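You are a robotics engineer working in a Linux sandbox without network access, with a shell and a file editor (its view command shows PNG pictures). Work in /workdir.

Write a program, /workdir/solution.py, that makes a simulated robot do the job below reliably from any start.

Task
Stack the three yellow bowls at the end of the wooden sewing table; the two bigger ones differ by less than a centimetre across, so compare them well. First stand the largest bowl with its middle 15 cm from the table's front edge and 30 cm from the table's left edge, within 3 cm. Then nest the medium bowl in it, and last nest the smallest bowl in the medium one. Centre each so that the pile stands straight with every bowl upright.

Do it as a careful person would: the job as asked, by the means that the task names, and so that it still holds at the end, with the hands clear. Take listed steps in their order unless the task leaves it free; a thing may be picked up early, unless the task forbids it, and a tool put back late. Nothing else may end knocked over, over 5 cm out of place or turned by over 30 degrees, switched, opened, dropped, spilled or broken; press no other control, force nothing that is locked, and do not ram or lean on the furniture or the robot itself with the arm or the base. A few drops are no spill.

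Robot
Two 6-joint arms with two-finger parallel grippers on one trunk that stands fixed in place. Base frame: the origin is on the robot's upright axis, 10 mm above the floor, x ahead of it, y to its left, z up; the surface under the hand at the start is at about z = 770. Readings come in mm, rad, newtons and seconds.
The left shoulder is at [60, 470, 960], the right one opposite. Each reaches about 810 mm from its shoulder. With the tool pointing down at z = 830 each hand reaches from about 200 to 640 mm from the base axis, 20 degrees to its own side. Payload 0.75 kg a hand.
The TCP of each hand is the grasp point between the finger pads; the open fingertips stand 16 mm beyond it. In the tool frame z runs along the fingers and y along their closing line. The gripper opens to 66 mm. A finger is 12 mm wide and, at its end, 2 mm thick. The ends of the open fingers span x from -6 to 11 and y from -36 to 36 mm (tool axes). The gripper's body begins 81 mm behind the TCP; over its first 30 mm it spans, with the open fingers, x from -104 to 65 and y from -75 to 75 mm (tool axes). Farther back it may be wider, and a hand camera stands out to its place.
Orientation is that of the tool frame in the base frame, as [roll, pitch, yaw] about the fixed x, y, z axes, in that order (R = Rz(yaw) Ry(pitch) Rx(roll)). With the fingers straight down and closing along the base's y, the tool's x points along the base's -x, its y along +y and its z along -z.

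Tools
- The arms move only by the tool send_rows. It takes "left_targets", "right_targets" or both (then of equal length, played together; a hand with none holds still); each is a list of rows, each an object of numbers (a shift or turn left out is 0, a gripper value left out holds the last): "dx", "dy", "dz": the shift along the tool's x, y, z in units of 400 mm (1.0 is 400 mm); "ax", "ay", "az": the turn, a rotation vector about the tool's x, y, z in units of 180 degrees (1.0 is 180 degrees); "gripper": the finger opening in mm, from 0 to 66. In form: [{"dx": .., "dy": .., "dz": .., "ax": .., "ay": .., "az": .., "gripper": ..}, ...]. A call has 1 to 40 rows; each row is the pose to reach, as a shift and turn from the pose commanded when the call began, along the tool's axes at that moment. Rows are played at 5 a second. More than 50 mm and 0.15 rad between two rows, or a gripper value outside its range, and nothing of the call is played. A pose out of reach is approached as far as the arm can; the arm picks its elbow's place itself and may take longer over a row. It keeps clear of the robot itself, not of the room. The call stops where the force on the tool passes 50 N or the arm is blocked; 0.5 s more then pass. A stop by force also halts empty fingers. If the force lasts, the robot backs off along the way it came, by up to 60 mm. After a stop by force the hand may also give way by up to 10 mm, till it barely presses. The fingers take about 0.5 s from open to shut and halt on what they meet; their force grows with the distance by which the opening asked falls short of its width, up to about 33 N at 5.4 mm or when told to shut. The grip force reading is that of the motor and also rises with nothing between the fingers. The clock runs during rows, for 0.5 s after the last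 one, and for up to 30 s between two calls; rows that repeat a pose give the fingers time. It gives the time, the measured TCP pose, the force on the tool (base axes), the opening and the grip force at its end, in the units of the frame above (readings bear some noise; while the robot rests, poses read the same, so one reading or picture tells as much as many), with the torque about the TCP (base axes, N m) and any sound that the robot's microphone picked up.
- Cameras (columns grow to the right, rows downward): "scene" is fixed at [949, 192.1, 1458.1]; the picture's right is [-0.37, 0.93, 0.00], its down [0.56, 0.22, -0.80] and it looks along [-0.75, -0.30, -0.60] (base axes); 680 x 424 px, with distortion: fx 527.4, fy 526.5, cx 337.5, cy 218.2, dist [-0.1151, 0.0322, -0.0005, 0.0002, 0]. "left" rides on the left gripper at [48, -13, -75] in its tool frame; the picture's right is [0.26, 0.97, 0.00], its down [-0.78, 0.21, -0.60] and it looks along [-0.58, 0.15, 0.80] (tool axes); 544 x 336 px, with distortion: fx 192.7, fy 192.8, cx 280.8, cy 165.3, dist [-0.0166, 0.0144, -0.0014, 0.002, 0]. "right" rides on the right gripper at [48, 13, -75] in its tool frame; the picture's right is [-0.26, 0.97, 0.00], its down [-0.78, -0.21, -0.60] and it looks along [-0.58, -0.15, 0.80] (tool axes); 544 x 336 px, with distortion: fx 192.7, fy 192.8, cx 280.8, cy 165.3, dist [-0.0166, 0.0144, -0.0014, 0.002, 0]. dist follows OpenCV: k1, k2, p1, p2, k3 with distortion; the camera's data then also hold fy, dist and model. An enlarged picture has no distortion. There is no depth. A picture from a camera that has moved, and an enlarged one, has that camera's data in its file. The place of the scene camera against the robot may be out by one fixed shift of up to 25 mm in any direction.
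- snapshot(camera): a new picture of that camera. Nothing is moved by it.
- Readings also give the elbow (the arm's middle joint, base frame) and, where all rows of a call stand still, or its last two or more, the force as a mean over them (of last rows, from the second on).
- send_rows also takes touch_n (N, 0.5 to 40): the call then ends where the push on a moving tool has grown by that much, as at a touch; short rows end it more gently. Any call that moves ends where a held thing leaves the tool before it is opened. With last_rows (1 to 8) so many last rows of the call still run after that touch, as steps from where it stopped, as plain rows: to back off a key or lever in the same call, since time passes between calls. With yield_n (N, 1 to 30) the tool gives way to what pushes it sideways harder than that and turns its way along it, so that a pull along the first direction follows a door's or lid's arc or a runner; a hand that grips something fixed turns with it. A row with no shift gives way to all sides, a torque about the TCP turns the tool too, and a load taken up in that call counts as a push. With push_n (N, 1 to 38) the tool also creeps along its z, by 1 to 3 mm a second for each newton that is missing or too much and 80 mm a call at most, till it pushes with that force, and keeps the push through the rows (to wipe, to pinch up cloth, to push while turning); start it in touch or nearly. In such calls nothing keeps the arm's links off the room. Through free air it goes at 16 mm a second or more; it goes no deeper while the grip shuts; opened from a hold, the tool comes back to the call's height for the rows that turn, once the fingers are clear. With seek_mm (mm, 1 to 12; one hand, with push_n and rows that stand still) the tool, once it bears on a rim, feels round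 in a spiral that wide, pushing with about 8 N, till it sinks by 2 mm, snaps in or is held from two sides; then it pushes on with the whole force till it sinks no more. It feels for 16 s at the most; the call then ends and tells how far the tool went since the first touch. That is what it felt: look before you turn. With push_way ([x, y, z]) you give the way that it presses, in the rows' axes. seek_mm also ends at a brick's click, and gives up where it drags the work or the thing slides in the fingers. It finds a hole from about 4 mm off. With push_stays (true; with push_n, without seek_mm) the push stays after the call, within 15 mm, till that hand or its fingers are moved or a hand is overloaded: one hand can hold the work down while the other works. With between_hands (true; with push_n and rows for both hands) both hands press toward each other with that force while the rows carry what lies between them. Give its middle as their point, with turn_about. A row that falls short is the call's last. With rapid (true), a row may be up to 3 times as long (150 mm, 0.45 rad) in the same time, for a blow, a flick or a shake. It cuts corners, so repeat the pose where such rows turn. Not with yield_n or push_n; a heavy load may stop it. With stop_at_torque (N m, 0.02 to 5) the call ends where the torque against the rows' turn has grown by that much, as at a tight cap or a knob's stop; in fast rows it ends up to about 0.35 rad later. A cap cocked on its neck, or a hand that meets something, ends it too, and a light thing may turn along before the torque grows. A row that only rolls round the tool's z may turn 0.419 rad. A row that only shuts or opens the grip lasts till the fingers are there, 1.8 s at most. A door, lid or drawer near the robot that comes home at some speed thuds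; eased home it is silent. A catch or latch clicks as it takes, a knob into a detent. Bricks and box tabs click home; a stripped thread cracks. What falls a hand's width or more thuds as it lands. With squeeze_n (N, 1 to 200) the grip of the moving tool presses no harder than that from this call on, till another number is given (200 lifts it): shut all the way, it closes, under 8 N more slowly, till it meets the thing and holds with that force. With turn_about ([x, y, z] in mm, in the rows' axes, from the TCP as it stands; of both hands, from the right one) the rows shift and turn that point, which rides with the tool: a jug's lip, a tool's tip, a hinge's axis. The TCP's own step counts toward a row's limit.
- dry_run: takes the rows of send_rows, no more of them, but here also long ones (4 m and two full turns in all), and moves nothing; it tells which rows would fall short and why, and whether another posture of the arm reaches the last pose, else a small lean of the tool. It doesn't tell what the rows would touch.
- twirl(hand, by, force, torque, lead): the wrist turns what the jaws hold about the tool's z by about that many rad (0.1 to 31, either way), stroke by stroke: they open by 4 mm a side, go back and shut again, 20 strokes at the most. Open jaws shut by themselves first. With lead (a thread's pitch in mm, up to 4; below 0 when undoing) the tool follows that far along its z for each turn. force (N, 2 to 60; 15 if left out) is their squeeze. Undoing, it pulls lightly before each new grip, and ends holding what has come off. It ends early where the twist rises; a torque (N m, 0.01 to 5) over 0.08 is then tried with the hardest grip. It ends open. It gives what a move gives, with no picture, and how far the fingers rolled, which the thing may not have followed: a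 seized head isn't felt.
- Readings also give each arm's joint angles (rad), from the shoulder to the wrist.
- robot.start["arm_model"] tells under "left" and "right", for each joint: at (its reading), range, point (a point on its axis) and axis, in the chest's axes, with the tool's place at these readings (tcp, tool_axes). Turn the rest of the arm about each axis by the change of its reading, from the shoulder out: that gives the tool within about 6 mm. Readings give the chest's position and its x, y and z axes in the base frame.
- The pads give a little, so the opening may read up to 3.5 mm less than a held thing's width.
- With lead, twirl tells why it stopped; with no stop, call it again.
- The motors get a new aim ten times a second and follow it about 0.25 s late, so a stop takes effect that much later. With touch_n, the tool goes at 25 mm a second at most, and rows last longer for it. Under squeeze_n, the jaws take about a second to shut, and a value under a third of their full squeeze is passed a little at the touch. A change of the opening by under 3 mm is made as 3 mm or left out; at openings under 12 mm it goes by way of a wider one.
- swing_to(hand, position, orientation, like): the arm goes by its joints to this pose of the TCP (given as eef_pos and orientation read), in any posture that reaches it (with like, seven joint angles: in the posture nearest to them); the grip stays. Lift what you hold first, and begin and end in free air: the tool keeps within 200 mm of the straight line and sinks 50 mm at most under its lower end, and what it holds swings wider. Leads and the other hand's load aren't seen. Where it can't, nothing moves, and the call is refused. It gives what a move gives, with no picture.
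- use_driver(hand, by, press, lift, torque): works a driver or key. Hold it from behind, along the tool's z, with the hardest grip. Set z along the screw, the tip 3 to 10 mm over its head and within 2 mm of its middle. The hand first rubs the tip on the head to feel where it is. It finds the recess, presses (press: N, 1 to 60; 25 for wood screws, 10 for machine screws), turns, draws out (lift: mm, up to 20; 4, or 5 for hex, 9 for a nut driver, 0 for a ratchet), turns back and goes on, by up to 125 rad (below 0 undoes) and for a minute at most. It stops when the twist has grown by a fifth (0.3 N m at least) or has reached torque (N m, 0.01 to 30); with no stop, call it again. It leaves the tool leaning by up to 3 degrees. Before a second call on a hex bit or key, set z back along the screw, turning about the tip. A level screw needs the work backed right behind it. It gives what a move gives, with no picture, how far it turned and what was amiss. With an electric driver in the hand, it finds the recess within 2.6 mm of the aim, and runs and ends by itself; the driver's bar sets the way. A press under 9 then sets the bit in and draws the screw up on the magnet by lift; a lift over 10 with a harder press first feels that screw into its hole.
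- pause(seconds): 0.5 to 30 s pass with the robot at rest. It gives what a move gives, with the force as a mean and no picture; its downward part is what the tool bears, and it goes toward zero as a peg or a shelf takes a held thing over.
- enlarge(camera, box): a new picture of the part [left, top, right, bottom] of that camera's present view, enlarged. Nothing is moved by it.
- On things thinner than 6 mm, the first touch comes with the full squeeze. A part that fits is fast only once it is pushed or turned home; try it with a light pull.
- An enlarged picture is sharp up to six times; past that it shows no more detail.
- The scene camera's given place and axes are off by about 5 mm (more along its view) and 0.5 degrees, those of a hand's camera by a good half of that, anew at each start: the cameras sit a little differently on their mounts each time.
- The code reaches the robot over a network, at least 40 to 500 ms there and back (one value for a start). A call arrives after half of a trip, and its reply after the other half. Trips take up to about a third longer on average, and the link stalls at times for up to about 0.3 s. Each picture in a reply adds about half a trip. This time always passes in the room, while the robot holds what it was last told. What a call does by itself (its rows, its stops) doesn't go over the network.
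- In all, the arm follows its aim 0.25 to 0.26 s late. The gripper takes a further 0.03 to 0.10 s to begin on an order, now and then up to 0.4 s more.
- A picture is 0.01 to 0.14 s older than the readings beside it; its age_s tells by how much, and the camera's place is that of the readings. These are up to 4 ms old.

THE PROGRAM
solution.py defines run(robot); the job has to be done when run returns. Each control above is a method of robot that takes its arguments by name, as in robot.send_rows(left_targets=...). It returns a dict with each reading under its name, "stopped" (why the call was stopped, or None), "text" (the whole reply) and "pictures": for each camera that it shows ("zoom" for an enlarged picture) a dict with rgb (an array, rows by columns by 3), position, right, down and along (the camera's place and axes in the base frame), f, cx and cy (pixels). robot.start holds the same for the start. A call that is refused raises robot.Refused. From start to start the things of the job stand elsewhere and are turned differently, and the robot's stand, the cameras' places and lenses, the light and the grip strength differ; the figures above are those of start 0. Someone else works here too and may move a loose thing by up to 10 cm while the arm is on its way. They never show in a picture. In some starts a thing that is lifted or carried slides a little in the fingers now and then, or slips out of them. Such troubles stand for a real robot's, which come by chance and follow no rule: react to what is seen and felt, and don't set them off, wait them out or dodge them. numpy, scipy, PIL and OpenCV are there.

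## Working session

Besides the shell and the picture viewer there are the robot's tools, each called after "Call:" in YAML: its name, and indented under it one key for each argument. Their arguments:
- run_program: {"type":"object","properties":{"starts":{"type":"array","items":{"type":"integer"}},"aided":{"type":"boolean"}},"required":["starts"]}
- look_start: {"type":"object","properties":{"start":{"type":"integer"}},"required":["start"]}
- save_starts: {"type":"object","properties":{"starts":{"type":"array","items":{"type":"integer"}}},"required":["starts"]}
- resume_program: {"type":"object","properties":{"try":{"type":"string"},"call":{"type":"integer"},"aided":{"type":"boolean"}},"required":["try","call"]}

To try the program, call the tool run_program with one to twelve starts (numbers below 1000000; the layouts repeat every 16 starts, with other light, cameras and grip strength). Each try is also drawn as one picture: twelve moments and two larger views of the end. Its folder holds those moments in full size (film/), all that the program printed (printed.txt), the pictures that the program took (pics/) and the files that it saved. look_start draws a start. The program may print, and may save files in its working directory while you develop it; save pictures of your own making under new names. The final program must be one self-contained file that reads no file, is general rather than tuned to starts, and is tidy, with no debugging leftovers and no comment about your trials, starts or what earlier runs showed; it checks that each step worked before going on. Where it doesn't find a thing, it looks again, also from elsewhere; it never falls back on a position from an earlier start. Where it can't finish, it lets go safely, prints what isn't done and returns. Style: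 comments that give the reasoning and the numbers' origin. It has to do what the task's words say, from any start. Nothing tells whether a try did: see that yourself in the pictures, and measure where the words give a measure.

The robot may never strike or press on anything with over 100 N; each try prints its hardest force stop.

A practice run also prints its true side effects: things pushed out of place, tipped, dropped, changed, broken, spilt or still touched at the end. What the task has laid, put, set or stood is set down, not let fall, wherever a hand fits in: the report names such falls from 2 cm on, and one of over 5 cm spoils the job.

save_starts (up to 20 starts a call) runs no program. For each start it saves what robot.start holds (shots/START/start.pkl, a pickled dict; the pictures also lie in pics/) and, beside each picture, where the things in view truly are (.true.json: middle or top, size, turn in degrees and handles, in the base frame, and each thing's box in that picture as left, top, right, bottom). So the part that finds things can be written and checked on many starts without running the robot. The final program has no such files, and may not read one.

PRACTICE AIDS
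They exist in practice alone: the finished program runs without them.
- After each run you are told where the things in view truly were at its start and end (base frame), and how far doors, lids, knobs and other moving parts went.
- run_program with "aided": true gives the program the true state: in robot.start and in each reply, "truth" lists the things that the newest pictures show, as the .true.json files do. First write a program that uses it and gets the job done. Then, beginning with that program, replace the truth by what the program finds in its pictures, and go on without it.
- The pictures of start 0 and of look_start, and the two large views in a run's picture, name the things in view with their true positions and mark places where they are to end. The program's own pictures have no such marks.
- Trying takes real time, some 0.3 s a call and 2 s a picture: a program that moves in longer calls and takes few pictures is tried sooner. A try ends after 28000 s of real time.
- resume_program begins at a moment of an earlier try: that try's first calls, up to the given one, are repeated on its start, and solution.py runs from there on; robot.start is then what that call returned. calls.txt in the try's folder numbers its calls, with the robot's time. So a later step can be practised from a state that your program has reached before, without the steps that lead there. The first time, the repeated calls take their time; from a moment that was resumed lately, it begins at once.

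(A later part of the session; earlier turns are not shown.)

Call:
run_program:
  starts: [6,7,8,9,10,11,12,13,14,15]
  aided: true

```text
start 6: the program ran to its end; ended at 141 s after 149 calls; force stops 0; side effects: bowl tipped; large bowl was let fall 3 cm into its place; picture: runs/011_start6/film.png
truly, at the start (base frame, mm): large bowl middle [473.0, -211.0, 829.0], turned 84.0 degrees; sewing table top top [402.0, -1119.0, 784.0], turned -96.0 degrees; medium bowl middle [442.0, 195.0, 827.0], turned -168.0 degrees; small bowl middle [322.0, -179.0, 818.0], turned 87.0 degrees; marking chalk middle [562.0, -232.0, 788.0], turned 43.0 degrees; coat button middle [574.0, -292.0, 787.0], turned -73.0 degrees; pattern weight middle [570.0, -332.0, 803.0], turned 84.0 degrees; hem piece middle [600.0, -31.0, 785.0], its own corners [[674.0, -114.0, 785.0], [693.0, 22.0, 786.0], [528.0, 48.0, 786.0], [509.0, -88.0, 786.0]], 100% lying open
truly, at the end (base frame, mm): large bowl middle [455.0, -213.0, 841.0], turned 86.0 degrees; sewing table top top [402.0, -1119.0, 784.0], turned -96.0 degrees; medium bowl middle [442.0, 195.0, 827.0], turned -168.0 degrees; small bowl middle [322.0, -179.0, 818.0], turned 87.0 degrees; marking chalk middle [562.0, -232.0, 788.0], turned 43.0 degrees; pattern weight middle [570.0, -332.0, 803.0], turned 84.0 degrees; coat button middle [574.0, -292.0, 787.0], turned -73.0 degrees; pattern weight middle [583.0, -394.0, 803.0], turned 84.0 degrees; pattern weight middle [556.0, -452.0, 803.0], turned 84.0 degrees; hem piece middle [600.0, -31.0, 785.0], its own corners [[674.0, -114.0, 785.0], [693.0, 22.0, 786.0], [528.0, 48.0, 786.0], [509.0, -88.0, 786.0]], 100% lying open; hand crank machine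 crank middle [788.0, -360.0, 991.0], turned to 0.0 degrees (shut 0.0, open 360.0); thread spool middle [805.0, -207.0, 1071.0], turned 176.0 degrees; tracing sheet middle [559.0, -613.0, 785.0], its own corners [[640.0, -692.0, 785.0], [656.0, -553.0, 785.0], [477.0, -533.0, 785.0], [461.0, -672.0, 785.0]], 100% lying open; hand crank machine middle [812.0, -145.0, 923.0], turned -96.0 degrees; hand crank machine bobbin drawer middle [726.0, -8.0, 810.0], slid to 0.0 (shut 0.0, open 55.0)
truly, parts that move: hand crank machine crank turns from 0 (shut) to 360 (open) degrees: 0 at the start, 0 to 0 on the way, 0 at the end; light pad key slides from 0 (shut) to 3 (open) mm: -0 at the start, -0 to -0 on the way, -0 at the end; presser feet drawer slides from 0 (shut) to 328 (open) mm: 0 at the start, 0 to 0 on the way, 0 at the end; hand crank machine bobbin drawer slides from 0 (shut) to 55 (open) mm: 0 at the start, 0 to 0 on the way, 0 at the end
 where it was seen last
setback: the bowl is not where it was seen last
setback: the bowl is not where it was seen last
setback: the bowl is not where it was seen last
setback: the bowl is not where it was seen last
setback: the bowl is not where it was seen last
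setback: the bowl is not where it was seen last
setback: the bowl is not where it was seen last
setback: the bowl is not where it was seen last
setback: the bowl is not where it was seen last
setback: the bowl is not where it was seen last
setback: the bowl is not where it was seen last
setback: the bowl is not where it was seen last

start 7: the program ran to its end; ended at 125 s after 94 calls; force stops 0; side effects: none; picture: runs/011_start7/film.png
truly, at the start (base frame, mm): large bowl middle [466.0, -230.0, 818.0], turned 91.0 degrees; sewing table top top [511.0, -1140.0, 773.0], turned -89.0 degrees; medium bowl middle [355.0, 153.0, 816.0], turned -83.0 degrees; small bowl middle [302.0, -246.0, 806.0], turned -70.0 degrees; marking chalk middle [557.0, -239.0, 777.0], turned -130.0 degrees; coat button middle [577.0, -298.0, 775.0], turned 115.0 degrees; pattern weight middle [578.0, -339.0, 792.0], turned 91.0 degrees; pattern weight middle [599.0, -398.0, 792.0], turned 91.0 degrees; hem piece middle [569.0, -36.0, 773.0], its own corners [[654.0, -109.0, 773.0], [655.0, 29.0, 774.0], [488.0, 33.0, 774.0], [487.0, -104.0, 774.0]], 100% lying open; pattern weight middle [580.0, -459.0, 792.0], turned 91.0 degrees
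truly, at the end (base frame, mm): large bowl middle [386.0, -43.0, 818.0], turned 94.0 degrees; sewing table top top [511.0, -1140.0, 773.0], turned -89.0 degrees; medium bowl middle [386.0, -43.0, 825.0], turned -88.0 degrees; small bowl middle [387.0, -41.0, 821.0], turned -87.0 degrees; pattern weight middle [580.0, -459.0, 792.0], turned 91.0 degrees; pattern weight middle [578.0, -339.0, 792.0], turned 91.0 degrees; pattern weight middle [599.0, -398.0, 792.0], turned 91.0 degrees; coat button middle [577.0, -298.0, 775.0], turned 115.0 degrees; marking chalk middle [557.0, -239.0, 777.0], turned -130.0 degrees; tracing sheet middle [602.0, -618.0, 773.0], its own corners [[694.0, -687.0, 773.0], [691.0, -547.0, 773.0], [511.0, -550.0, 773.0], [514.0, -690.0, 773.0]], 100% lying open
truly, parts that move: hand crank machine crank turns from 0 (shut) to 360 (open) degrees: 0 at the start, 0 to 0 on the way, 0 at the end; light pad key slides from 0 (shut) to 3 (open) mm: -0 at the start, -0 to -0 on the way, -0 at the end; hand crank machine bobbin drawer slides from 0 (shut) to 55 (open) mm: 0 at the start, 0 to 0 on the way, 0 at the end; presser feet drawer slides from 0 (shut) to 328 (open) mm: 0 at the start, 0 to 0 on the way, 0 at the end; hand crank machine needle bar slides from 0 (shut) to 24 (open) mm: 0 at the start, 0 to 0 on the way, 0 at the end; zippers drawer slides from 0 (shut) to 328 (open) mm: 0 at the start, 0 to 0 on the way, 0 at the end
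SURVEY goal [388.5 -41.8 775.1] radii [75.8 72.8 57.5] shift [ 5.6 -4.4 -5.9]

start 8: the program ran to its end; ended at 153 s after 96 calls; force stops 0; side effects: none; picture: runs/011_start8/film.png
truly, at the start (base frame, mm): large bowl middle [512.0, -182.0, 821.0], turned 84.0 degrees; sewing table top top [445.0, -1090.0, 775.0], turned -96.0 degrees; medium bowl middle [476.0, 222.0, 819.0], turned -68.0 degrees; small bowl middle [365.0, -146.0, 809.0], turned 84.0 degrees; marking chalk middle [601.0, -202.0, 779.0], turned -137.0 degrees; coat button middle [614.0, -263.0, 777.0], turned 107.0 degrees; pattern weight middle [610.0, -303.0, 794.0], turned 84.0 degrees
truly, at the end (base frame, mm): large bowl middle [447.0, 17.0, 821.0], turned 104.0 degrees; sewing table top top [445.0, -1090.0, 775.0], turned -96.0 degrees; medium bowl middle [448.0, 17.0, 831.0], turned -85.0 degrees; small bowl middle [446.0, 20.0, 827.0], turned 88.0 degrees; pattern weight middle [597.0, -423.0, 794.0], turned 84.0 degrees; pattern weight middle [623.0, -365.0, 794.0], turned 84.0 degrees; tracing sheet middle [600.0, -584.0, 775.0], its own corners [[682.0, -663.0, 775.0], [696.0, -524.0, 775.0], [518.0, -505.0, 775.0], [503.0, -644.0, 776.0]], 100% lying open; pattern weight middle [610.0, -303.0, 794.0], turned 84.0 degrees; coat button middle [614.0, -263.0, 777.0], turned 107.0 degrees
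truly, parts that move: hand crank machine crank turns from 0 (shut) to 360 (open) degrees: 0 at the start, 0 to 0 on the way, 0 at the end; presser feet drawer slides from 0 (shut) to 328 (open) mm: 0 at the start, 0 to 0 on the way, 0 at the end; hand crank machine bobbin drawer slides from 0 (shut) to 55 (open) mm: 0 at the start, 0 to 0 on the way, 0 at the end; light pad key slides from 0 (shut) to 3 (open) mm: -0 at the start, -0 to -0 on the way, -0 at the end; hand crank machine needle bar slides from 0 (shut) to 24 (open) mm: 0 at the start, 0 to 0 on the way, 0 at the end; zippers drawer slides from 0 (shut) to 328 (open) mm: 0 at the start, 0 to 0 on the way, 0 at the end; hand crank machine feed dog slides from -3 (shut) to 3 (open) mm: 0 at the start, 0 to 0 on the way, 0 at the end
SURVEY goal [457.3  17.3 772.8] radii [77.  73.1 58.1] shift [-6.3 -0.4 -9.3]

start 9: the program ran to its end; ended at 208 s after 152 calls; force stops 0; side effects: none; picture: runs/011_start9/film.png
truly, at the start (base frame, mm): large bowl middle [463.0, -224.0, 833.0], turned 84.0 degrees; sewing table top top [395.0, -1131.0, 788.0], turned -96.0 degrees; medium bowl middle [418.0, 176.0, 831.0], turned 27.0 degrees; small bowl middle [307.0, -180.0, 822.0], turned -178.0 degrees; marking chalk middle [552.0, -244.0, 792.0], turned -137.0 degrees; coat button middle [565.0, -305.0, 790.0], turned 107.0 degrees; hem piece middle [589.0, -44.0, 789.0], its own corners [[664.0, -126.0, 789.0], [683.0, 10.0, 789.0], [518.0, 35.0, 789.0], [499.0, -101.0, 790.0]], 100% lying open; pattern weight middle [560.0, -345.0, 807.0], turned 84.0 degrees
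truly, at the end (base frame, mm): large bowl middle [408.0, -36.0, 833.0], turned 140.0 degrees; sewing table top top [395.0, -1131.0, 788.0], turned -96.0 degrees; medium bowl middle [408.0, -36.0, 840.0], turned 12.0 degrees; small bowl middle [411.0, -34.0, 836.0], turned 142.0 degrees; pattern weight middle [547.0, -464.0, 807.0], turned 84.0 degrees; pattern weight middle [574.0, -407.0, 807.0], turned 84.0 degrees; pattern weight middle [560.0, -345.0, 807.0], turned 84.0 degrees; coat button middle [565.0, -305.0, 790.0], turned 107.0 degrees; tracing sheet middle [550.0, -625.0, 789.0], its own corners [[632.0, -705.0, 788.0], [647.0, -565.0, 788.0], [468.0, -546.0, 788.0], [453.0, -685.0, 789.0]], 100% lying open; marking chalk middle [552.0, -244.0, 792.0], turned -137.0 degrees
truly, parts that move: hand crank machine crank turns from 0 (shut) to 360 (open) degrees: 0 at the start, 0 to 0 on the way, 0 at the end; presser feet drawer slides from 0 (shut) to 328 (open) mm: 27.4 at the start, 27.4 to 27.4 on the way, 27.4 at the end; hand crank machine bobbin drawer slides from 0 (shut) to 55 (open) mm: 0 at the start, 0 to 0 on the way, 0 at the end; light pad key slides from 0 (shut) to 3 (open) mm: -0 at the start, -0 to -0 on the way, -0 at the end; hand crank machine needle bar slides from 0 (shut) to 24 (open) mm: 0 at the start, 0 to 0 on the way, 0 at the end; zippers drawer slides from 0 (shut) to 328 (open) mm: 0 at the start, 0 to 0 on the way, 0 at the end; hand crank machine presser foot slides from 0 (shut) to 13 (open) mm: 0 at the start, 0 to 0 on the way, 0 at the end
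SURVEY goal [400.1 -29.7 783.1] radii [75.3 72.2 57.1] shift [ 2.1 -4.   6.8]
setback: the bowl is not where it was seen last
setback: the bowl has slid toward the fingertips

start 10: the program ran to its end; ended at 147 s after 100 calls; force stops 0; side effects: none; picture: runs/011_start10/film.png
truly, at the start (base frame, mm): large bowl middle [508.0, -205.0, 825.0], turned 89.0 degrees; sewing table top top [528.0, -1115.0, 780.0], turned -91.0 degrees; medium bowl middle [411.0, 189.0, 823.0], turned -120.0 degrees; small bowl middle [346.0, -181.0, 813.0], turned 70.0 degrees; marking chalk middle [599.0, -217.0, 784.0], turned 49.0 degrees; coat button middle [617.0, -275.0, 783.0], turned 113.0 degrees; pattern weight middle [617.0, -316.0, 799.0], turned 89.0 degrees; pattern weight middle [636.0, -376.0, 799.0], turned 89.0 degrees; pattern weight middle [615.0, -436.0, 799.0], turned 89.0 degrees; hem piece middle [616.0, -14.0, 781.0], its own corners [[699.0, -88.0, 781.0], [704.0, 49.0, 781.0], [537.0, 58.0, 781.0], [532.0, -79.0, 782.0]], 100% lying open
truly, at the end (base frame, mm): large bowl middle [403.0, 27.0, 825.0], turned 110.0 degrees; sewing table top top [528.0, -1115.0, 780.0], turned -91.0 degrees; medium bowl middle [403.0, 27.0, 834.0], turned -139.0 degrees; small bowl middle [401.0, 27.0, 830.0], turned 80.0 degrees; pattern weight middle [615.0, -436.0, 799.0], turned 89.0 degrees; pattern weight middle [617.0, -316.0, 799.0], turned 89.0 degrees; pattern weight middle [636.0, -376.0, 799.0], turned 89.0 degrees; coat button middle [617.0, -275.0, 783.0], turned 113.0 degrees; tracing sheet middle [634.0, -596.0, 781.0], its own corners [[723.0, -667.0, 780.0], [724.0, -527.0, 780.0], [544.0, -525.0, 780.0], [543.0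, -665.0, 781.0]], 100% lying open; marking chalk middle [599.0, -217.0, 784.0], turned 49.0 degrees
truly, parts that move: hand crank machine crank turns from 0 (shut) to 360 (open) degrees: 0 at the start, 0 to 0 on the way, 0 at the end; presser feet drawer slides from 0 (shut) to 328 (open) mm: 0 at the start, 0 to 0 on the way, 0 at the end; hand crank machine bobbin drawer slides from 0 (shut) to 55 (open) mm: 0 at the start, 0 to 0 on the way, 0 at the end; light pad key slides from 0 (shut) to 3 (open) mm: -0 at the start, -0 to -0 on the way, -0 at the end; hand crank machine needle bar slides from 0 (shut) to 24 (open) mm: 0 at the start, 0 to 0 on the way, 0 at the end; zippers drawer slides from 0 (shut) to 328 (open) mm: 53.9 at the start, 53.9 to 53.9 on the way, 53.9 at the end
SURVEY goal [433.4 -26.7 775.6] radii [74.8 71.3 56.6] shift [ 11.7   0.4 -17.7]

start 11: the program ran to its end; ended at 142 s after 99 calls; force stops 0; side effects: none; picture: runs/011_start11/film.png
truly, at the start (base frame, mm): large bowl middle [473.0, -244.0, 819.0], turned 86.0 degrees; sewing table top top [434.0, -1154.0, 773.0], turned -94.0 degrees; medium bowl middle [413.0, 121.0, 817.0], turned 169.0 degrees; small bowl middle [310.0, -229.0, 807.0], turned -163.0 degrees; marking chalk middle [563.0, -261.0, 777.0], turned -135.0 degrees; hem piece middle [594.0, -60.0, 774.0], its own corners [[671.0, -140.0, 774.0], [685.0, -3.0, 774.0], [520.0, 17.0, 774.0], [506.0, -120.0, 775.0]], 100% lying open; coat button middle [577.0, -322.0, 775.0], turned 109.0 degrees; pattern weight middle [574.0, -362.0, 792.0], turned 86.0 degrees
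truly, at the end (base frame, mm): large bowl middle [404.0, -36.0, 819.0], turned 110.0 degrees; sewing table top top [434.0, -1154.0, 773.0], turned -94.0 degrees; medium bowl middle [404.0, -36.0, 826.0], turned 162.0 degrees; small bowl middle [401.0, -33.0, 822.0], turned 161.0 degrees; pattern weight middle [565.0, -482.0, 792.0], turned 86.0 degrees; pattern weight middle [574.0, -362.0, 792.0], turned 86.0 degrees; pattern weight middle [590.0, -423.0, 792.0], turned 86.0 degrees; coat button middle [577.0, -322.0, 775.0], turned 109.0 degrees; marking chalk middle [563.0, -261.0, 777.0], turned -135.0 degrees; tracing sheet middle [573.0, -643.0, 773.0], its own corners [[657.0, -719.0, 773.0], [668.0, -580.0, 773.0], [489.0, -566.0, 773.0], [478.0, -706.0, 774.0]], 100% lying open
truly, parts that move: hand crank machine crank turns from 0 (shut) to 360 (open) degrees: 0 at the start, 0 to 0 on the way, 0 at the end; hand crank machine bobbin drawer slides from 0 (shut) to 55 (open) mm: 0 at the start, 0 to 0 on the way, 0 at the end; light pad key slides from 0 (shut) to 3 (open) mm: -0 at the start, -0 to -0 on the way, -0 at the end; zippers drawer slides from 0 (shut) to 328 (open) mm: 36.8 at the start, 36.8 to 36.8 on the way, 36.8 at the end; hand crank machine needle bar slides from 0 (shut) to 24 (open) mm: 0 at the start, 0 to 0 on the way, 0 at the end; hand crank machine feed dog slides from -3 (shut) to 3 (open) mm: 0 at the start, 0 to 0 on the way, 0 at the end; hand crank machine presser foot slides from 0 (shut) to 13 (open) mm: 0 at the start, 0 to 0 on the way, 0 at the end
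SURVEY goal [414.7 -33.8 764.6] radii [76.9 73.2 58.1] shift [-11.6  10.4  -4.1]

start 12: the program ran to its end; ended at 185 s after 156 calls; force stops 0; side effects: none; picture: runs/011_start12/film.png
truly, at the start (base frame, mm): large bowl middle [445.0, -220.0, 830.0], turned 90.0 degrees; medium bowl middle [351.0, 174.0, 828.0], turned 154.0 degrees; small bowl middle [288.0, -182.0, 819.0], turned 176.0 degrees; coat button middle [555.0, -289.0, 788.0], turned 113.0 degrees; pattern weight middle [555.0, -330.0, 805.0], turned 90.0 degrees; pattern weight middle [575.0, -390.0, 805.0], turned 90.0 degrees; hem piece middle [552.0, -28.0, 786.0], its own corners [[635.0, -102.0, 786.0], [639.0, 36.0, 787.0], [472.0, 43.0, 787.0], [468.0, -94.0, 787.0]], 100% lying open; pattern weight middle [555.0, -450.0, 805.0], turned 90.0 degrees; thread spool middle [775.0, -180.0, 1073.0], turned -177.0 degrees; presser feet drawer middle [439.0, 30.0, 641.0], slid to 0.0 (shut 0.0, open 328.0)
truly, at the end (base frame, mm): large bowl middle [364.0, -19.0, 830.0], turned 105.0 degrees; medium bowl middle [364.0, -19.0, 837.0], turned 131.0 degrees; small bowl middle [366.0, -19.0, 833.0], turned 161.0 degrees; pattern weight middle [555.0, -450.0, 805.0], turned 90.0 degrees; pattern weight middle [555.0, -330.0, 805.0], turned 90.0 degrees; pattern weight middle [575.0, -390.0, 805.0], turned 90.0 degrees; coat button middle [555.0, -289.0, 788.0], turned 113.0 degrees; marking chalk middle [536.0, -231.0, 790.0], turned -131.0 degrees; tracing sheet middle [575.0, -610.0, 786.0], its own corners [[664.0, -680.0, 786.0], [665.0, -540.0, 786.0], [485.0, -540.0, 786.0], [484.0, -680.0, 786.0]], 100% lying open
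truly, parts that move: presser feet drawer slides from 0 (shut) to 328 (open) mm: 0 at the start, 0 to 0 on the way, 0 at the end; hand crank machine crank turns from 0 (shut) to 360 (open) degrees: 0 at the start, 0 to 0 on the way, 0 at the end; hand crank machine bobbin drawer slides from 0 (shut) to 55 (open) mm: 0 at the start, 0 to 0 on the way, 0 at the end; zippers drawer slides from 0 (shut) to 328 (open) mm: 0 at the start, 0 to 0 on the way, 0 at the end; hand crank machine needle bar slides from 0 (shut) to 24 (open) mm: 0 at the start, 0 to 0 on the way, 0 at the end; hand crank machine presser foot slides from 0 (shut) to 13 (open) mm: 0 at the start, 0 to 0 on the way, 0 at the end; hand crank machine foot lever turns from 0 (shut) to 50 (open) degrees: 0 at the start, 0 to 0 on the way, 0 at the end
SURVEY goal [366.4 -23.4 769. ] radii [77.5 73.4 58.9] shift [-1.4 -2.5 -5.7]
setback: the bowl has slid toward the fingertips
setback: the bowl is not in the fingers

start 13: the program ran to its end; ended at 129 s after 94 calls; force stops 0; side effects: none; picture: runs/011_start13/film.png
truly, at the start (base frame, mm): large bowl middle [528.0, -210.0, 829.0], turned 97.0 degrees; medium bowl middle [383.0, 158.0, 827.0], turned -151.0 degrees; small bowl middle [373.0, -262.0, 818.0], turned -167.0 degrees; marking chalk middle [620.0, -210.0, 788.0], turned -124.0 degrees; hem piece middle [612.0, -6.0, 784.0], its own corners [[703.0, -70.0, 785.0], [691.0, 67.0, 785.0], [525.0, 55.0, 785.0], [537.0, -82.0, 786.0]], 100% lying open; coat button middle [645.0, -266.0, 786.0], turned 120.0 degrees; pattern weight middle [650.0, -306.0, 803.0], turned 97.0 degrees
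truly, at the end (base frame, mm): large bowl middle [407.0, -27.0, 829.0], turned 92.0 degrees; sewing table top top [662.0, -1110.0, 784.0], turned -83.0 degrees; medium bowl middle [407.0, -28.0, 836.0], turned -165.0 degrees; small bowl middle [407.0, -26.0, 832.0], turned -138.0 degrees; pattern weight middle [664.0, -425.0, 803.0], turned 97.0 degrees; pattern weight middle [650.0, -306.0, 803.0], turned 97.0 degrees; pattern weight middle [677.0, -364.0, 803.0], turned 97.0 degrees; coat button middle [645.0, -266.0, 786.0], turned 120.0 degrees
truly, parts that move: hand crank machine crank turns from 0 (shut) to 360 (open) degrees: 0 at the start, 0 to 0 on the way, 0 at the end; hand crank machine bobbin drawer slides from 0 (shut) to 55 (open) mm: 0 at the start, 0 to 0 on the way, 0 at the end; zippers drawer slides from 0 (shut) to 328 (open) mm: 56.5 at the start, 56.5 to 56.5 on the way, 56.5 at the end
SURVEY goal [407.1 -22.8 773.5] radii [77.1 72.9 58.4] shift [ 10.8   3.8 -12.9]

start 14: the program ran to its end; ended at 153 s after 107 calls; force stops 0; side effects: none; picture: runs/011_start14/film.png
truly, at the start (base frame, mm): large bowl middle [488.0, -178.0, 831.0], turned 93.0 degrees; sewing table top top [568.0, -1085.0, 787.0], turned -87.0 degrees; medium bowl middle [376.0, 204.0, 829.0], turned -152.0 degrees; small bowl middle [321.0, -161.0, 820.0], turned 71.0 degrees; marking chalk middle [574.0, -179.0, 791.0], turned -127.0 degrees; coat button middle [602.0, -240.0, 789.0], turned 116.0 degrees; pattern weight middle [604.0, -282.0, 806.0], turned 93.0 degrees; hem piece middle [584.0, 20.0, 787.0], its own corners [[672.0, -49.0, 787.0], [668.0, 88.0, 788.0], [501.0, 86.0, 788.0], [505.0, -51.0, 788.0]],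 100% lying open; pattern weight middle [627.0, -341.0, 806.0], turned 93.0 degrees
truly, at the end (base frame, mm): large bowl middle [354.0, 61.0, 831.0], turned 124.0 degrees; medium bowl middle [353.0, 61.0, 838.0], turned -159.0 degrees; small bowl middle [350.0, 60.0, 834.0], turned 85.0 degrees; pattern weight middle [611.0, -402.0, 806.0], turned 93.0 degrees; pattern weight middle [627.0, -341.0, 806.0], turned 93.0 degrees; pattern weight middle [604.0, -282.0, 806.0], turned 93.0 degrees; tracing sheet middle [639.0, -560.0, 787.0], its own corners [[733.0, -625.0, 787.0], [725.0, -486.0, 787.0], [546.0, -495.0, 787.0], [553.0, -635.0, 787.0]], 100% lying open; coat button middle [602.0, -240.0, 789.0], turned 116.0 degrees; marking chalk middle [574.0, -179.0, 791.0], turned -127.0 degrees
truly, parts that move: hand crank machine crank turns from 0 (shut) to 360 (open) degrees: 0 at the start, 0 to 0 on the way, 0 at the end; hand crank machine bobbin drawer slides from 0 (shut) to 55 (open) mm: 0 at the start, 0 to 0 on the way, 0 at the end; hand crank machine needle bar slides from 0 (shut) to 24 (open) mm: 0 at the start, 0 to 0 on the way, 0 at the end; zippers drawer slides from 0 (shut) to 328 (open) mm: 0 at the start, 0 to 0 on the way, 0 at the end; hand crank machine presser foot slides from 0 (shut) to 13 (open) mm: 0 at the start, 0 to 0 on the way, 0 at the end
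SURVEY goal [405.7   5.8 783.1] radii [75.1 71.1 57.2] shift [  6.5   3.5 -13.6]
setback: the bowl is not where it was seen last
setback: the bowl is not where it was seen last

start 15: the program ran to its end; ended at 227 s after 177 calls; force stops 0; side effects: none; picture: runs/011_start15/film.png
truly, at the start (base frame, mm): large bowl middle [463.0, -238.0, 818.0], turned 91.0 degrees; sewing table top top [506.0, -1148.0, 773.0], turned -89.0 degrees; medium bowl middle [350.0, 137.0, 816.0], turned -151.0 degrees; small bowl middle [313.0, -220.0, 806.0], turned 91.0 degrees; marking chalk middle [554.0, -247.0, 777.0], turned -130.0 degrees; hem piece middle [567.0, -44.0, 774.0], its own corners [[651.0, -117.0, 774.0], [653.0, 21.0, 774.0], [486.0, 26.0, 774.0], [484.0, -112.0, 775.0]], 100% lying open
truly, at the end (base frame, mm): large bowl middle [389.0, -50.0, 818.0], turned 129.0 degrees; sewing table top top [506.0, -1148.0, 773.0], turned -89.0 degrees; medium bowl middle [389.0, -50.0, 824.0], turned -153.0 degrees; small bowl middle [385.0, -49.0, 821.0], turned -52.0 degrees; pattern weight middle [576.0, -467.0, 792.0], turned 91.0 degrees; pattern weight middle [574.0, -347.0, 792.0], turned 91.0 degrees; pattern weight middle [595.0, -406.0, 792.0], turned 91.0 degrees; coat button middle [574.0, -304.0, 776.0], turned 114.0 degrees; marking chalk middle [554.0, -247.0, 777.0], turned -130.0 degrees; tracing sheet middle [598.0, -626.0, 773.0], its own corners [[689.0, -695.0, 773.0], [687.0, -555.0, 773.0], [507.0, -558.0, 773.0], [509.0, -697.0, 774.0]], 100% lying open
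truly, parts that move: hand crank machine crank turns from 0 (shut) to 360 (open) degrees: 0 at the start, 0 to 0 on the way, 0 at the end; hand crank machine bobbin drawer slides from 0 (shut) to 55 (open) mm: 0 at the start, 0 to 0 on the way, 0 at the end; zippers drawer slides from 0 (shut) to 328 (open) mm: 0 at the start, 0 to 0 on the way, 0 at the end; hand crank machine feed dog slides from -3 (shut) to 3 (open) mm: 0 at the start, 0 to 0 on the way, 0 at the end; hand crank machine needle bar slides from 0 (shut) to 24 (open) mm: 0 at the start, 0 to 0 on the way, 0 at the end; hand crank machine presser foot slides from 0 (shut) to 13 (open) mm: 0 at the start, 0 to 0 on the way, 0 at the end
SURVEY goal [380.7 -48.  768.1] radii [75.4 71.8 57. ] shift [ 2.7 10.  -6.9]
setback: the bowl is not where it was seen last
setback: the pile is not where it was seen last
setback: the pile is not where it was seen last
```

```bash
cd /workdir && ls dev runs && wc -l dev/vis.py dev/job.py dev/wrap.py && cat dev/vis.py
```

```text
dev:
a.png
an2.py
an3.py
b.png
base.py
cams.py
cams2.py
col.py
common.py
ds.pkl
ds.py
e2.py
e3.py
goals.pkl
goals.py
h0.png
job.py
kin.py
list.py
list2.py
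list3.py
m0.png
m1.png
m2.png
m3.png
mk.sh
mont.py
n0.png
n1.png
n2.png
n3.png
n4.png
ov.py
rp.py
sh2.py
shape.py
shape1.py
summ.py
t1.py
t2.py
t3.py
t4.py
t5.py
truth.pkl
v1.py
vis.py
wrap.py

runs:
003_start0
004_start0
005_start0
009_start0
010_start0
010_start1
010_start2
010_start3
010_start4
010_start5
011_start10
011_start11
011_start12
011_start13
011_start14
011_start15
011_start6
011_start7
011_start8
011_start9
  311 dev/vis.py
  399 dev/job.py
   66 dev/wrap.py
  776 total
import cv2
import numpy as np
from scipy.ndimage import gaussian_filter1d, maximum_filter1d
from scipy.optimize import least_squares

UP = np.array([0.0, 0.0, 1.0])
PROFILE = np.array([(1.0, 0.0), (0.962, -0.15), (0.925, -0.37), (0.873, -0.60), (0.753, -0.84),
                    (0.553, -1.02), (0.413, -1.10), (0.41, -1.18)])
HEIGHT = -PROFILE[-1, 1]
WALL = 0.045
BEY = 0.4
FINGER = np.array([(6, 0, 16), (6, 2, 16), (-6, 0, 16), (22, 15, -35), (-19, 0, -50), (22, 0, -50)], float)
KNUCKLE = np.array([(21, 5, -38), (21, 36, -38), (28, 5, -52), (28, 38, -52), (-30, 5, -60), (0, 70, -70)], float)


def unit(v):
    v = np.asarray(v, float)
    return v / (np.linalg.norm(v, axis=-1, keepdims=True) + 1e-12)


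def rotation(vector):
    return cv2.Rodrigues(np.asarray(vector, float))[0]


def rotation_vector(matrix):
    return cv2.Rodrigues(np.ascontiguousarray(matrix))[0].ravel()


def square_to(axis):
    a = unit(np.cross(axis, [1, 0, 0] if abs(axis[0]) < 0.8 else [0, 1, 0]))
    return a, np.cross(axis, a)


def angle_between(a, b):
    return np.degrees(np.arccos(np.clip(unit(a) @ unit(b), -1, 1)))


class Bowl:
    def __init__(self, centre, radius, axis=UP):
        self.centre, self.radius, self.axis = np.array(centre, float), float(radius), unit(axis)

    def spokes(self, count):
        a, b = square_to(self.axis)
        angles = np.arange(count)[:, None] * 2 * np.pi / count
        return np.cos(angles) * a + np.sin(angles) * b

    def surface(self, count=48):
        rings = PROFILE[:, 0, None, None] * self.spokes(count) + PROFILE[:, 1, None, None] * self.axis
        return self.centre + self.radius * rings.reshape(-1, 3)

    def changed(self, change):
        return Bowl(self.centre + change[:3], self.radius * (1 + change[6]), rotation(change[3:6]) @ self.axis)


class View:
    def __init__(self, picture):
        self.position = np.array(picture["position"], float)
        self.axes = np.array([picture[k] for k in ("right", "down", "along")], float)
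        self.focal = np.array([picture["f"], picture.get("fy", picture["f"])])
        self.middle = np.array([picture["cx"], picture["cy"]])
        self.distortion = picture.get("dist", np.zeros(5))
        self.rgb = picture["rgb"]
        colour = np.log(cv2.GaussianBlur(np.float32(picture["rgb"]), (0, 0), 0.7) + 12)
        light = 0.25 * colour[..., 0] + 0.75 * colour[..., 1]
        self.maps = np.dstack([light - colour[..., 2], light, np.ones_like(light)])
        self.size = np.array(light.shape[::-1])

    def project(self, points):
        local = (np.asarray(points, float) - self.position) @ self.axes.T
        depth = np.maximum(local[..., 2], 1.0)
        x, y = local[..., 0] / depth, local[..., 1] / depth
        k1, k2, p1, p2, k3 = self.distortion
        r2 = np.minimum(x * x + y * y, 4.0)
        radial = 1 + r2 * (k1 + r2 * (k2 + r2 * k3)) + 2 * np.clip(p1 * y + p2 * x, -0.02, 0.02)
        return np.stack([x * radial + p2 * r2, y * radial + p1 * r2], -1) * self.focal + self.middle

    def sample(self, points):
        pixels = np.float32(np.clip(self.project(points), -1e4, 1e4))
        values = cv2.remap(self.maps, pixels, None, cv2.INTER_LINEAR)
        return values[..., 0], values[..., 1], values[..., 2] > 0.99

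    def hide(self, points, margin):
        hull = cv2.convexHull(np.int32(np.clip(self.project(points), -1e4, 1e4)))
        seen = self.maps[..., 2].copy()
        cv2.fillConvexPoly(seen, hull, 0)
        cv2.polylines(seen, [hull], True, 0, 2 * margin)
        self.maps = np.dstack([self.maps[..., :2], seen])

    def hide_fingers(self, p, R, opening):
        for side in (1, -1):
            for part in (FINGER, KNUCKLE):
                self.hide(p + ((part + [0, opening / 2, 0]) * [1, side, 1]) @ R.T, 7)


def outline(bowl, eye, count=72):
    sight = unit(bowl.centre - eye)
    surface = bowl.surface()
    rays = surface - eye
    flat = rays @ np.transpose(square_to(sight)) / np.maximum(rays @ sight, 1.0)[:, None]
    hull = cv2.convexHull(np.float32(flat), returnPoints=False).ravel()
    loop = surface[np.append(hull, hull[0])]
    lengths = np.linalg.norm(np.cross(np.diff(loop, axis=0), unit(loop[1:] - eye)), axis=1)
    run = np.append(0, np.cumsum(lengths))
    marks = (np.arange(count) + 0.5) * run[-1] / count
    side = np.searchsorted(run, marks) - 1
    points = np.stack([np.interp(marks, run, loop[:, k]) for k in range(3)], 1)
    normals = unit(np.cross(loop[side] - eye, loop[side + 1] - eye))
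    normals *= np.sign(normals @ (eye - surface.mean(0)))[:, None]
    return points, normals


def near_rim(bowl, eye, count=72):
    spokes = bowl.spokes(count)
    points = bowl.centre + bowl.radius * (1 - WALL / 2) * spokes
    back = unit(eye - points)
    facing = (back * (spokes - 0.23 * bowl.axis)).sum(1) > 0.1
    keep = facing & (back @ bowl.axis > 0.1)
    normals = unit(np.cross(np.cross(bowl.axis, spokes), back))
    return points[keep], normals[keep], (normals * spokes).sum(1)[keep] * WALL * bowl.radius


def evidence(view, bowl, offsets):
    eye = view.position
    edge, edge_normals = outline(bowl, eye)
    rim, rim_normals, band = near_rim(bowl, eye)

    def across(points, normals, shift):
        return view.sample(points[:, None] + (offsets + shift[:, None])[..., None] * normals[:, None])

    def pixel(points):
        return np.linalg.norm(points - eye, axis=1) / view.focal[0]

    gap = np.maximum(1.5 * pixel(edge), 0.8)
    y_in, l_in, seen_in = across(edge, edge_normals, -gap)
    y_out, l_out, seen_out = across(edge, edge_normals, gap)
    y_deep = across(edge, edge_normals, -gap - 4)[0]
    yellow = np.clip((np.maximum(y_in, y_deep) - view.wood) / 0.15, 0, 1)
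    step = np.maximum(y_in - y_out + 0.4 * np.abs(l_in - l_out), 0)
    y_beyond = np.maximum(across(edge, edge_normals, gap + 3)[0], across(edge, edge_normals, gap + 1.5)[0])
    strength = step / (step + 0.2) * yellow * (1 - BEY * np.clip((y_beyond - view.wood) / np.maximum(np.maximum(y_in, y_deep) - view.wood, 0.1), 0, 1))
    seen = seen_in & seen_out
    if len(rim):
        gap = np.maximum(2.0 * pixel(rim), band)
        (y0, l0, s0), (y1, l1, _), (y2, l2, s2) = (across(rim, rim_normals, k * gap) for k in (-1, 0, 1))
        inner, outer = (l1 - y1) - (l0 - y0), (l1 - y1) - (l2 - y2)
        ridge = np.maximum(np.minimum(0.6 * inner + 0.4 * outer, 3 * np.minimum(inner, outer) + 0.15), 0)
        yellow = np.clip((np.maximum(y0, y2) - view.wood) / 0.15, 0, 1)
        strength = np.vstack([strength, ridge / (ridge + 0.2) * yellow])
        seen = np.vstack([seen, s0 & s2])
    return np.vstack([edge, rim]), np.vstack([edge_normals, rim_normals]), strength * seen, seen


def shifts(*vectors):
    return [np.r_[v, 0, 0, 0, 0] for v in vectors]


def turns(bowl, pivot, degrees, axes=np.eye(3)):
    spins = np.radians(degrees) * np.asarray(axes)
    return [np.r_[np.cross(w, bowl.centre - pivot), w, 0] for w in spins]


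def fit_bowl(view, guess, freedoms):
    freedoms = np.transpose(freedoms)
    count = freedoms.shape[1]
    state, spread = np.zeros(count), np.eye(count)
    draws = np.random.default_rng(0).normal(size=(600, count))
    draws[0] = 0
    for blur in (5.0, 3.5, 2.5, 1.8, 1.8):
        bowl = guess.changed(freedoms @ state)
        offsets = np.arange(-8 * blur, 8 * blur, 0.5)
        points, normals, strength, seen = evidence(view, bowl, offsets)
        arms = points - bowl.centre
        slope = np.c_[normals, np.cross(arms, normals), (arms * normals).sum(1)] @ freedoms
        peaks = strength * (strength == maximum_filter1d(strength, 9, axis=1)) * (strength > 0.15)
        rows = np.arange(len(points))
        step = np.zeros(count)
        if blur > 2:
            merit = gaussian_filter1d(maximum_filter1d(peaks, int(2 * blur) * 2 + 1, axis=1), blur, axis=1)
            trials = draws @ np.linalg.cholesky(spread).T
            columns = np.clip((trials @ slope.T - offsets[0]) * 2, 0, len(offsets) - 1).astype(int)
            score = merit[rows, columns].sum(1) - 0.25 * ((state + trials) ** 2).sum(1)
            step = trials[np.argmax(score)]
        for _ in range(8):
            miss = offsets - (slope @ step)[:, None]
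            pull = peaks ** 2 * np.exp(-0.5 * (miss / blur) ** 2)
            total = pull.sum(1) + 1e-9
            weight = total / (total + 0.05) / (2 * blur) ** 2
            normal = slope.T @ (slope * weight[:, None]) + np.eye(count)
            step = step + np.linalg.solve(normal, slope.T @ (weight * (pull * miss).sum(1) / total) - state - step)
        state = state + step
        spread = np.linalg.inv(slope.T @ slope / len(slope) / (0.7 * blur) ** 2 + np.eye(count))
    bowl = guess.changed(freedoms @ state)
    visible = seen[rows, np.abs(miss).argmin(1)]
    found = (peaks * (np.abs(miss) < 2.8)).max(1) > 0.25
    bowl.seen = visible.mean()
    bowl.match = (found & visible).sum() / max(visible.sum(), 1)
    bowl.debug = points + (slope @ step)[:, None] * normals, found, visible
    bowl.score = ((peaks * np.exp(-0.5 * (miss / 2.5) ** 2)).max(1) * visible).sum() / max(visible.sum(), 1)
    bowl.chi = np.linalg.norm(state)
    return bowl


def wood_level(view, table):
    grid = np.stack(np.meshgrid(np.arange(320, 620, 15.0), np.arange(-500, 220, 15.0), [table]), -1)[:, :, 0]
    yellow, light, seen = view.sample(grid)
    bright = seen & (light > np.median(light[seen]) - 0.3)
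    return np.percentile(yellow[bright], 40)


def standing(bowl, radius_share):
    return shifts([10, 0, 0], [0, 10, 0]) + [np.r_[0, 0, HEIGHT * bowl.radius, 0, 0, 0, 1] * radius_share]


def round_patches(view, table):
    xs, ys, radii = np.meshgrid(np.arange(200, 700, 10.0), np.arange(-560, 460, 10.0), [54.0, 63.0, 72.0])
    radii = radii.ravel()
    middles = np.c_[xs.ravel(), ys.ravel(), table + (HEIGHT - 0.3) * radii]
    sight = unit(middles - view.position)
    a = unit(np.cross(sight, view.axes[0]))
    angles = np.arange(20)[:, None] * np.pi / 10
    rings = (np.cos(angles) * a[:, None] + np.sin(angles) * np.cross(sight, a)[:, None]) * radii[:, None, None]
    def level(share):
        yellow, _, seen = view.sample(middles[:, None] + share * rings)
        return np.clip((yellow - view.wood - 0.05) / 0.2, 0, 1) * seen
    score = (0.7 * level(0.8) + 0.3 * level(0.6) - 0.7 * level(1.15)).mean(1)
    found = []
    while score.max() > 0.35 and len(found) < 6:
        best = np.argmax(score)
        found.append(Bowl(middles[best] + 0.3 * radii[best] * UP, radii[best]))
        found[-1].score = score[best]
        score[np.linalg.norm((middles - middles[best])[:, :2], axis=1) < radii[best] + 25] = 0
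    return found


def roughness(view, bowl):
    spokes = bowl.spokes(90)
    rings = bowl.centre + bowl.radius * np.array([0.5, 0.65, 0.8])[:, None, None] * spokes
    yellow, _, seen = view.sample(rings)
    bends = np.abs(yellow - (np.roll(yellow, 2, 1) + np.roll(yellow, -2, 1)) / 2)
    return np.median(bends[seen]) / max(np.median(yellow[seen]) - view.wood, 0.01) if seen.any() else 1.0


def find_bowls(view, table):
    fits = [fit_bowl(view, patch, standing(patch, 0.08)) for patch in round_patches(view, table)]
    return [b for b in fits if b.match > 0.55 and roughness(view, b) < 0.12]


def hand_freedoms(view, bowl):
    return shifts(*7 * np.eye(3)) + turns(bowl, view.position, 3)


def match_bowls(view, bowls):
    ahead = [bowl for bowl in bowls if unit(bowl.centre - view.position) @ view.axes[2] > 0.45]
    pairs = [(fit_bowl(view, bowl, shifts(*12 * np.eye(3)) + turns(bowl, view.position, 3)), bowl) for bowl in ahead]
    return [(seen, bowl) for seen, bowl in pairs if seen.match > 0.6 and seen.seen > 0.55]


SIG = dict(scene=14, hand=5, rot=2.5, bearing=1.5, range=0.02, axis=2.5, scale=0.03)


def reconcile(eye, views, matches):
    def misfits(x):
        scale, shift, errors = 1 + x[0], x[1:4], x[4:].reshape(-1, 2, 3)
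        terms = [x[:1] / SIG['scale'], shift / SIG['scene']]
        for view, pairs, (offset, turn) in zip(views, matches, errors):
            terms += [offset / SIG['hand'], turn / np.radians(SIG['rot'])]
            for seen, known in pairs:
                ray = scale * rotation(turn) @ (seen.centre - view.position)
                miss = view.position + offset + ray - (eye + shift + scale * (known.centre - eye))
                terms += [np.cross(miss, unit(ray)) / SIG['bearing'], [miss @ ray / (ray @ ray) / SIG['range']],
                          (rotation(turn) @ seen.axis - UP) / np.radians(SIG['axis'])]
        return np.concatenate(terms)

    x = least_squares(misfits, np.zeros(4 + 6 * len(views))).x
    for view, (offset, turn) in zip(views, x[4:].reshape(-1, 2, 3)):
        view.position, view.axes = view.position + offset, view.axes @ rotation(turn).T
    return 1 + x[0], x[1:4]


THICK = 30


def find_corner(view, table, bowls):
    for bowl in bowls:
        if unit(bowl.centre - view.position) @ view.axes[2] > 0.3:
            view.hide(bowl.surface(), 3)
    nearest, leftmost = min(b.centre[0] for b in bowls), max(b.centre[1] for b in bowls)
    grid = np.stack(np.meshgrid(np.arange(150, 720, 2.0), np.arange(-300, 560, 2.0), [table], indexing="ij"), -1)[:, :, 0]
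    borders = []
    for outward, beyond in (([-4, 0, 0], grid[..., 0] < nearest), ([0, 4, 0], grid[..., 1] > leftmost)):
        (inside, _, seen_in), (outside, _, seen_out) = view.sample(grid - outward), view.sample(grid + outward)
        step = inside - outside
        axis = int(outward[0] == 0)
        border = beyond & seen_in & seen_out & (step > 0.12) & (step == maximum_filter1d(step, 7, axis=axis))
        border &= view.sample(grid - 3 * np.array(outward))[0] > view.wood - 0.15
        borders.append(grid[border])
    best = None
    for yaw in np.radians(np.arange(-20, 20, 0.25)):
        axes = rotation(yaw * UP).T[:2]
        lines = []
        for points, axis in zip(borders, axes):
            votes = gaussian_filter1d(np.bincount(np.int32(np.round(points @ axis) + 500), minlength=2).astype(float), 2)
            lines.append((np.argmax(votes) - 500, votes.max() * 10))
        if best is None or sum(l[1] for l in lines) > best[0]:
            best = sum(l[1] for l in lines), axes, lines
    _, axes, lines = best
    corner = table * UP
    for axis, (offset, _), sign in zip(axes, lines, (-1, 1)):
        overhang = max(sign * (view.position @ axis - offset), 0)
        corner = corner + axis * (offset - sign * overhang * THICK / (view.position[2] - table))
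    return corner, axes, [l[1] for l in lines]
```

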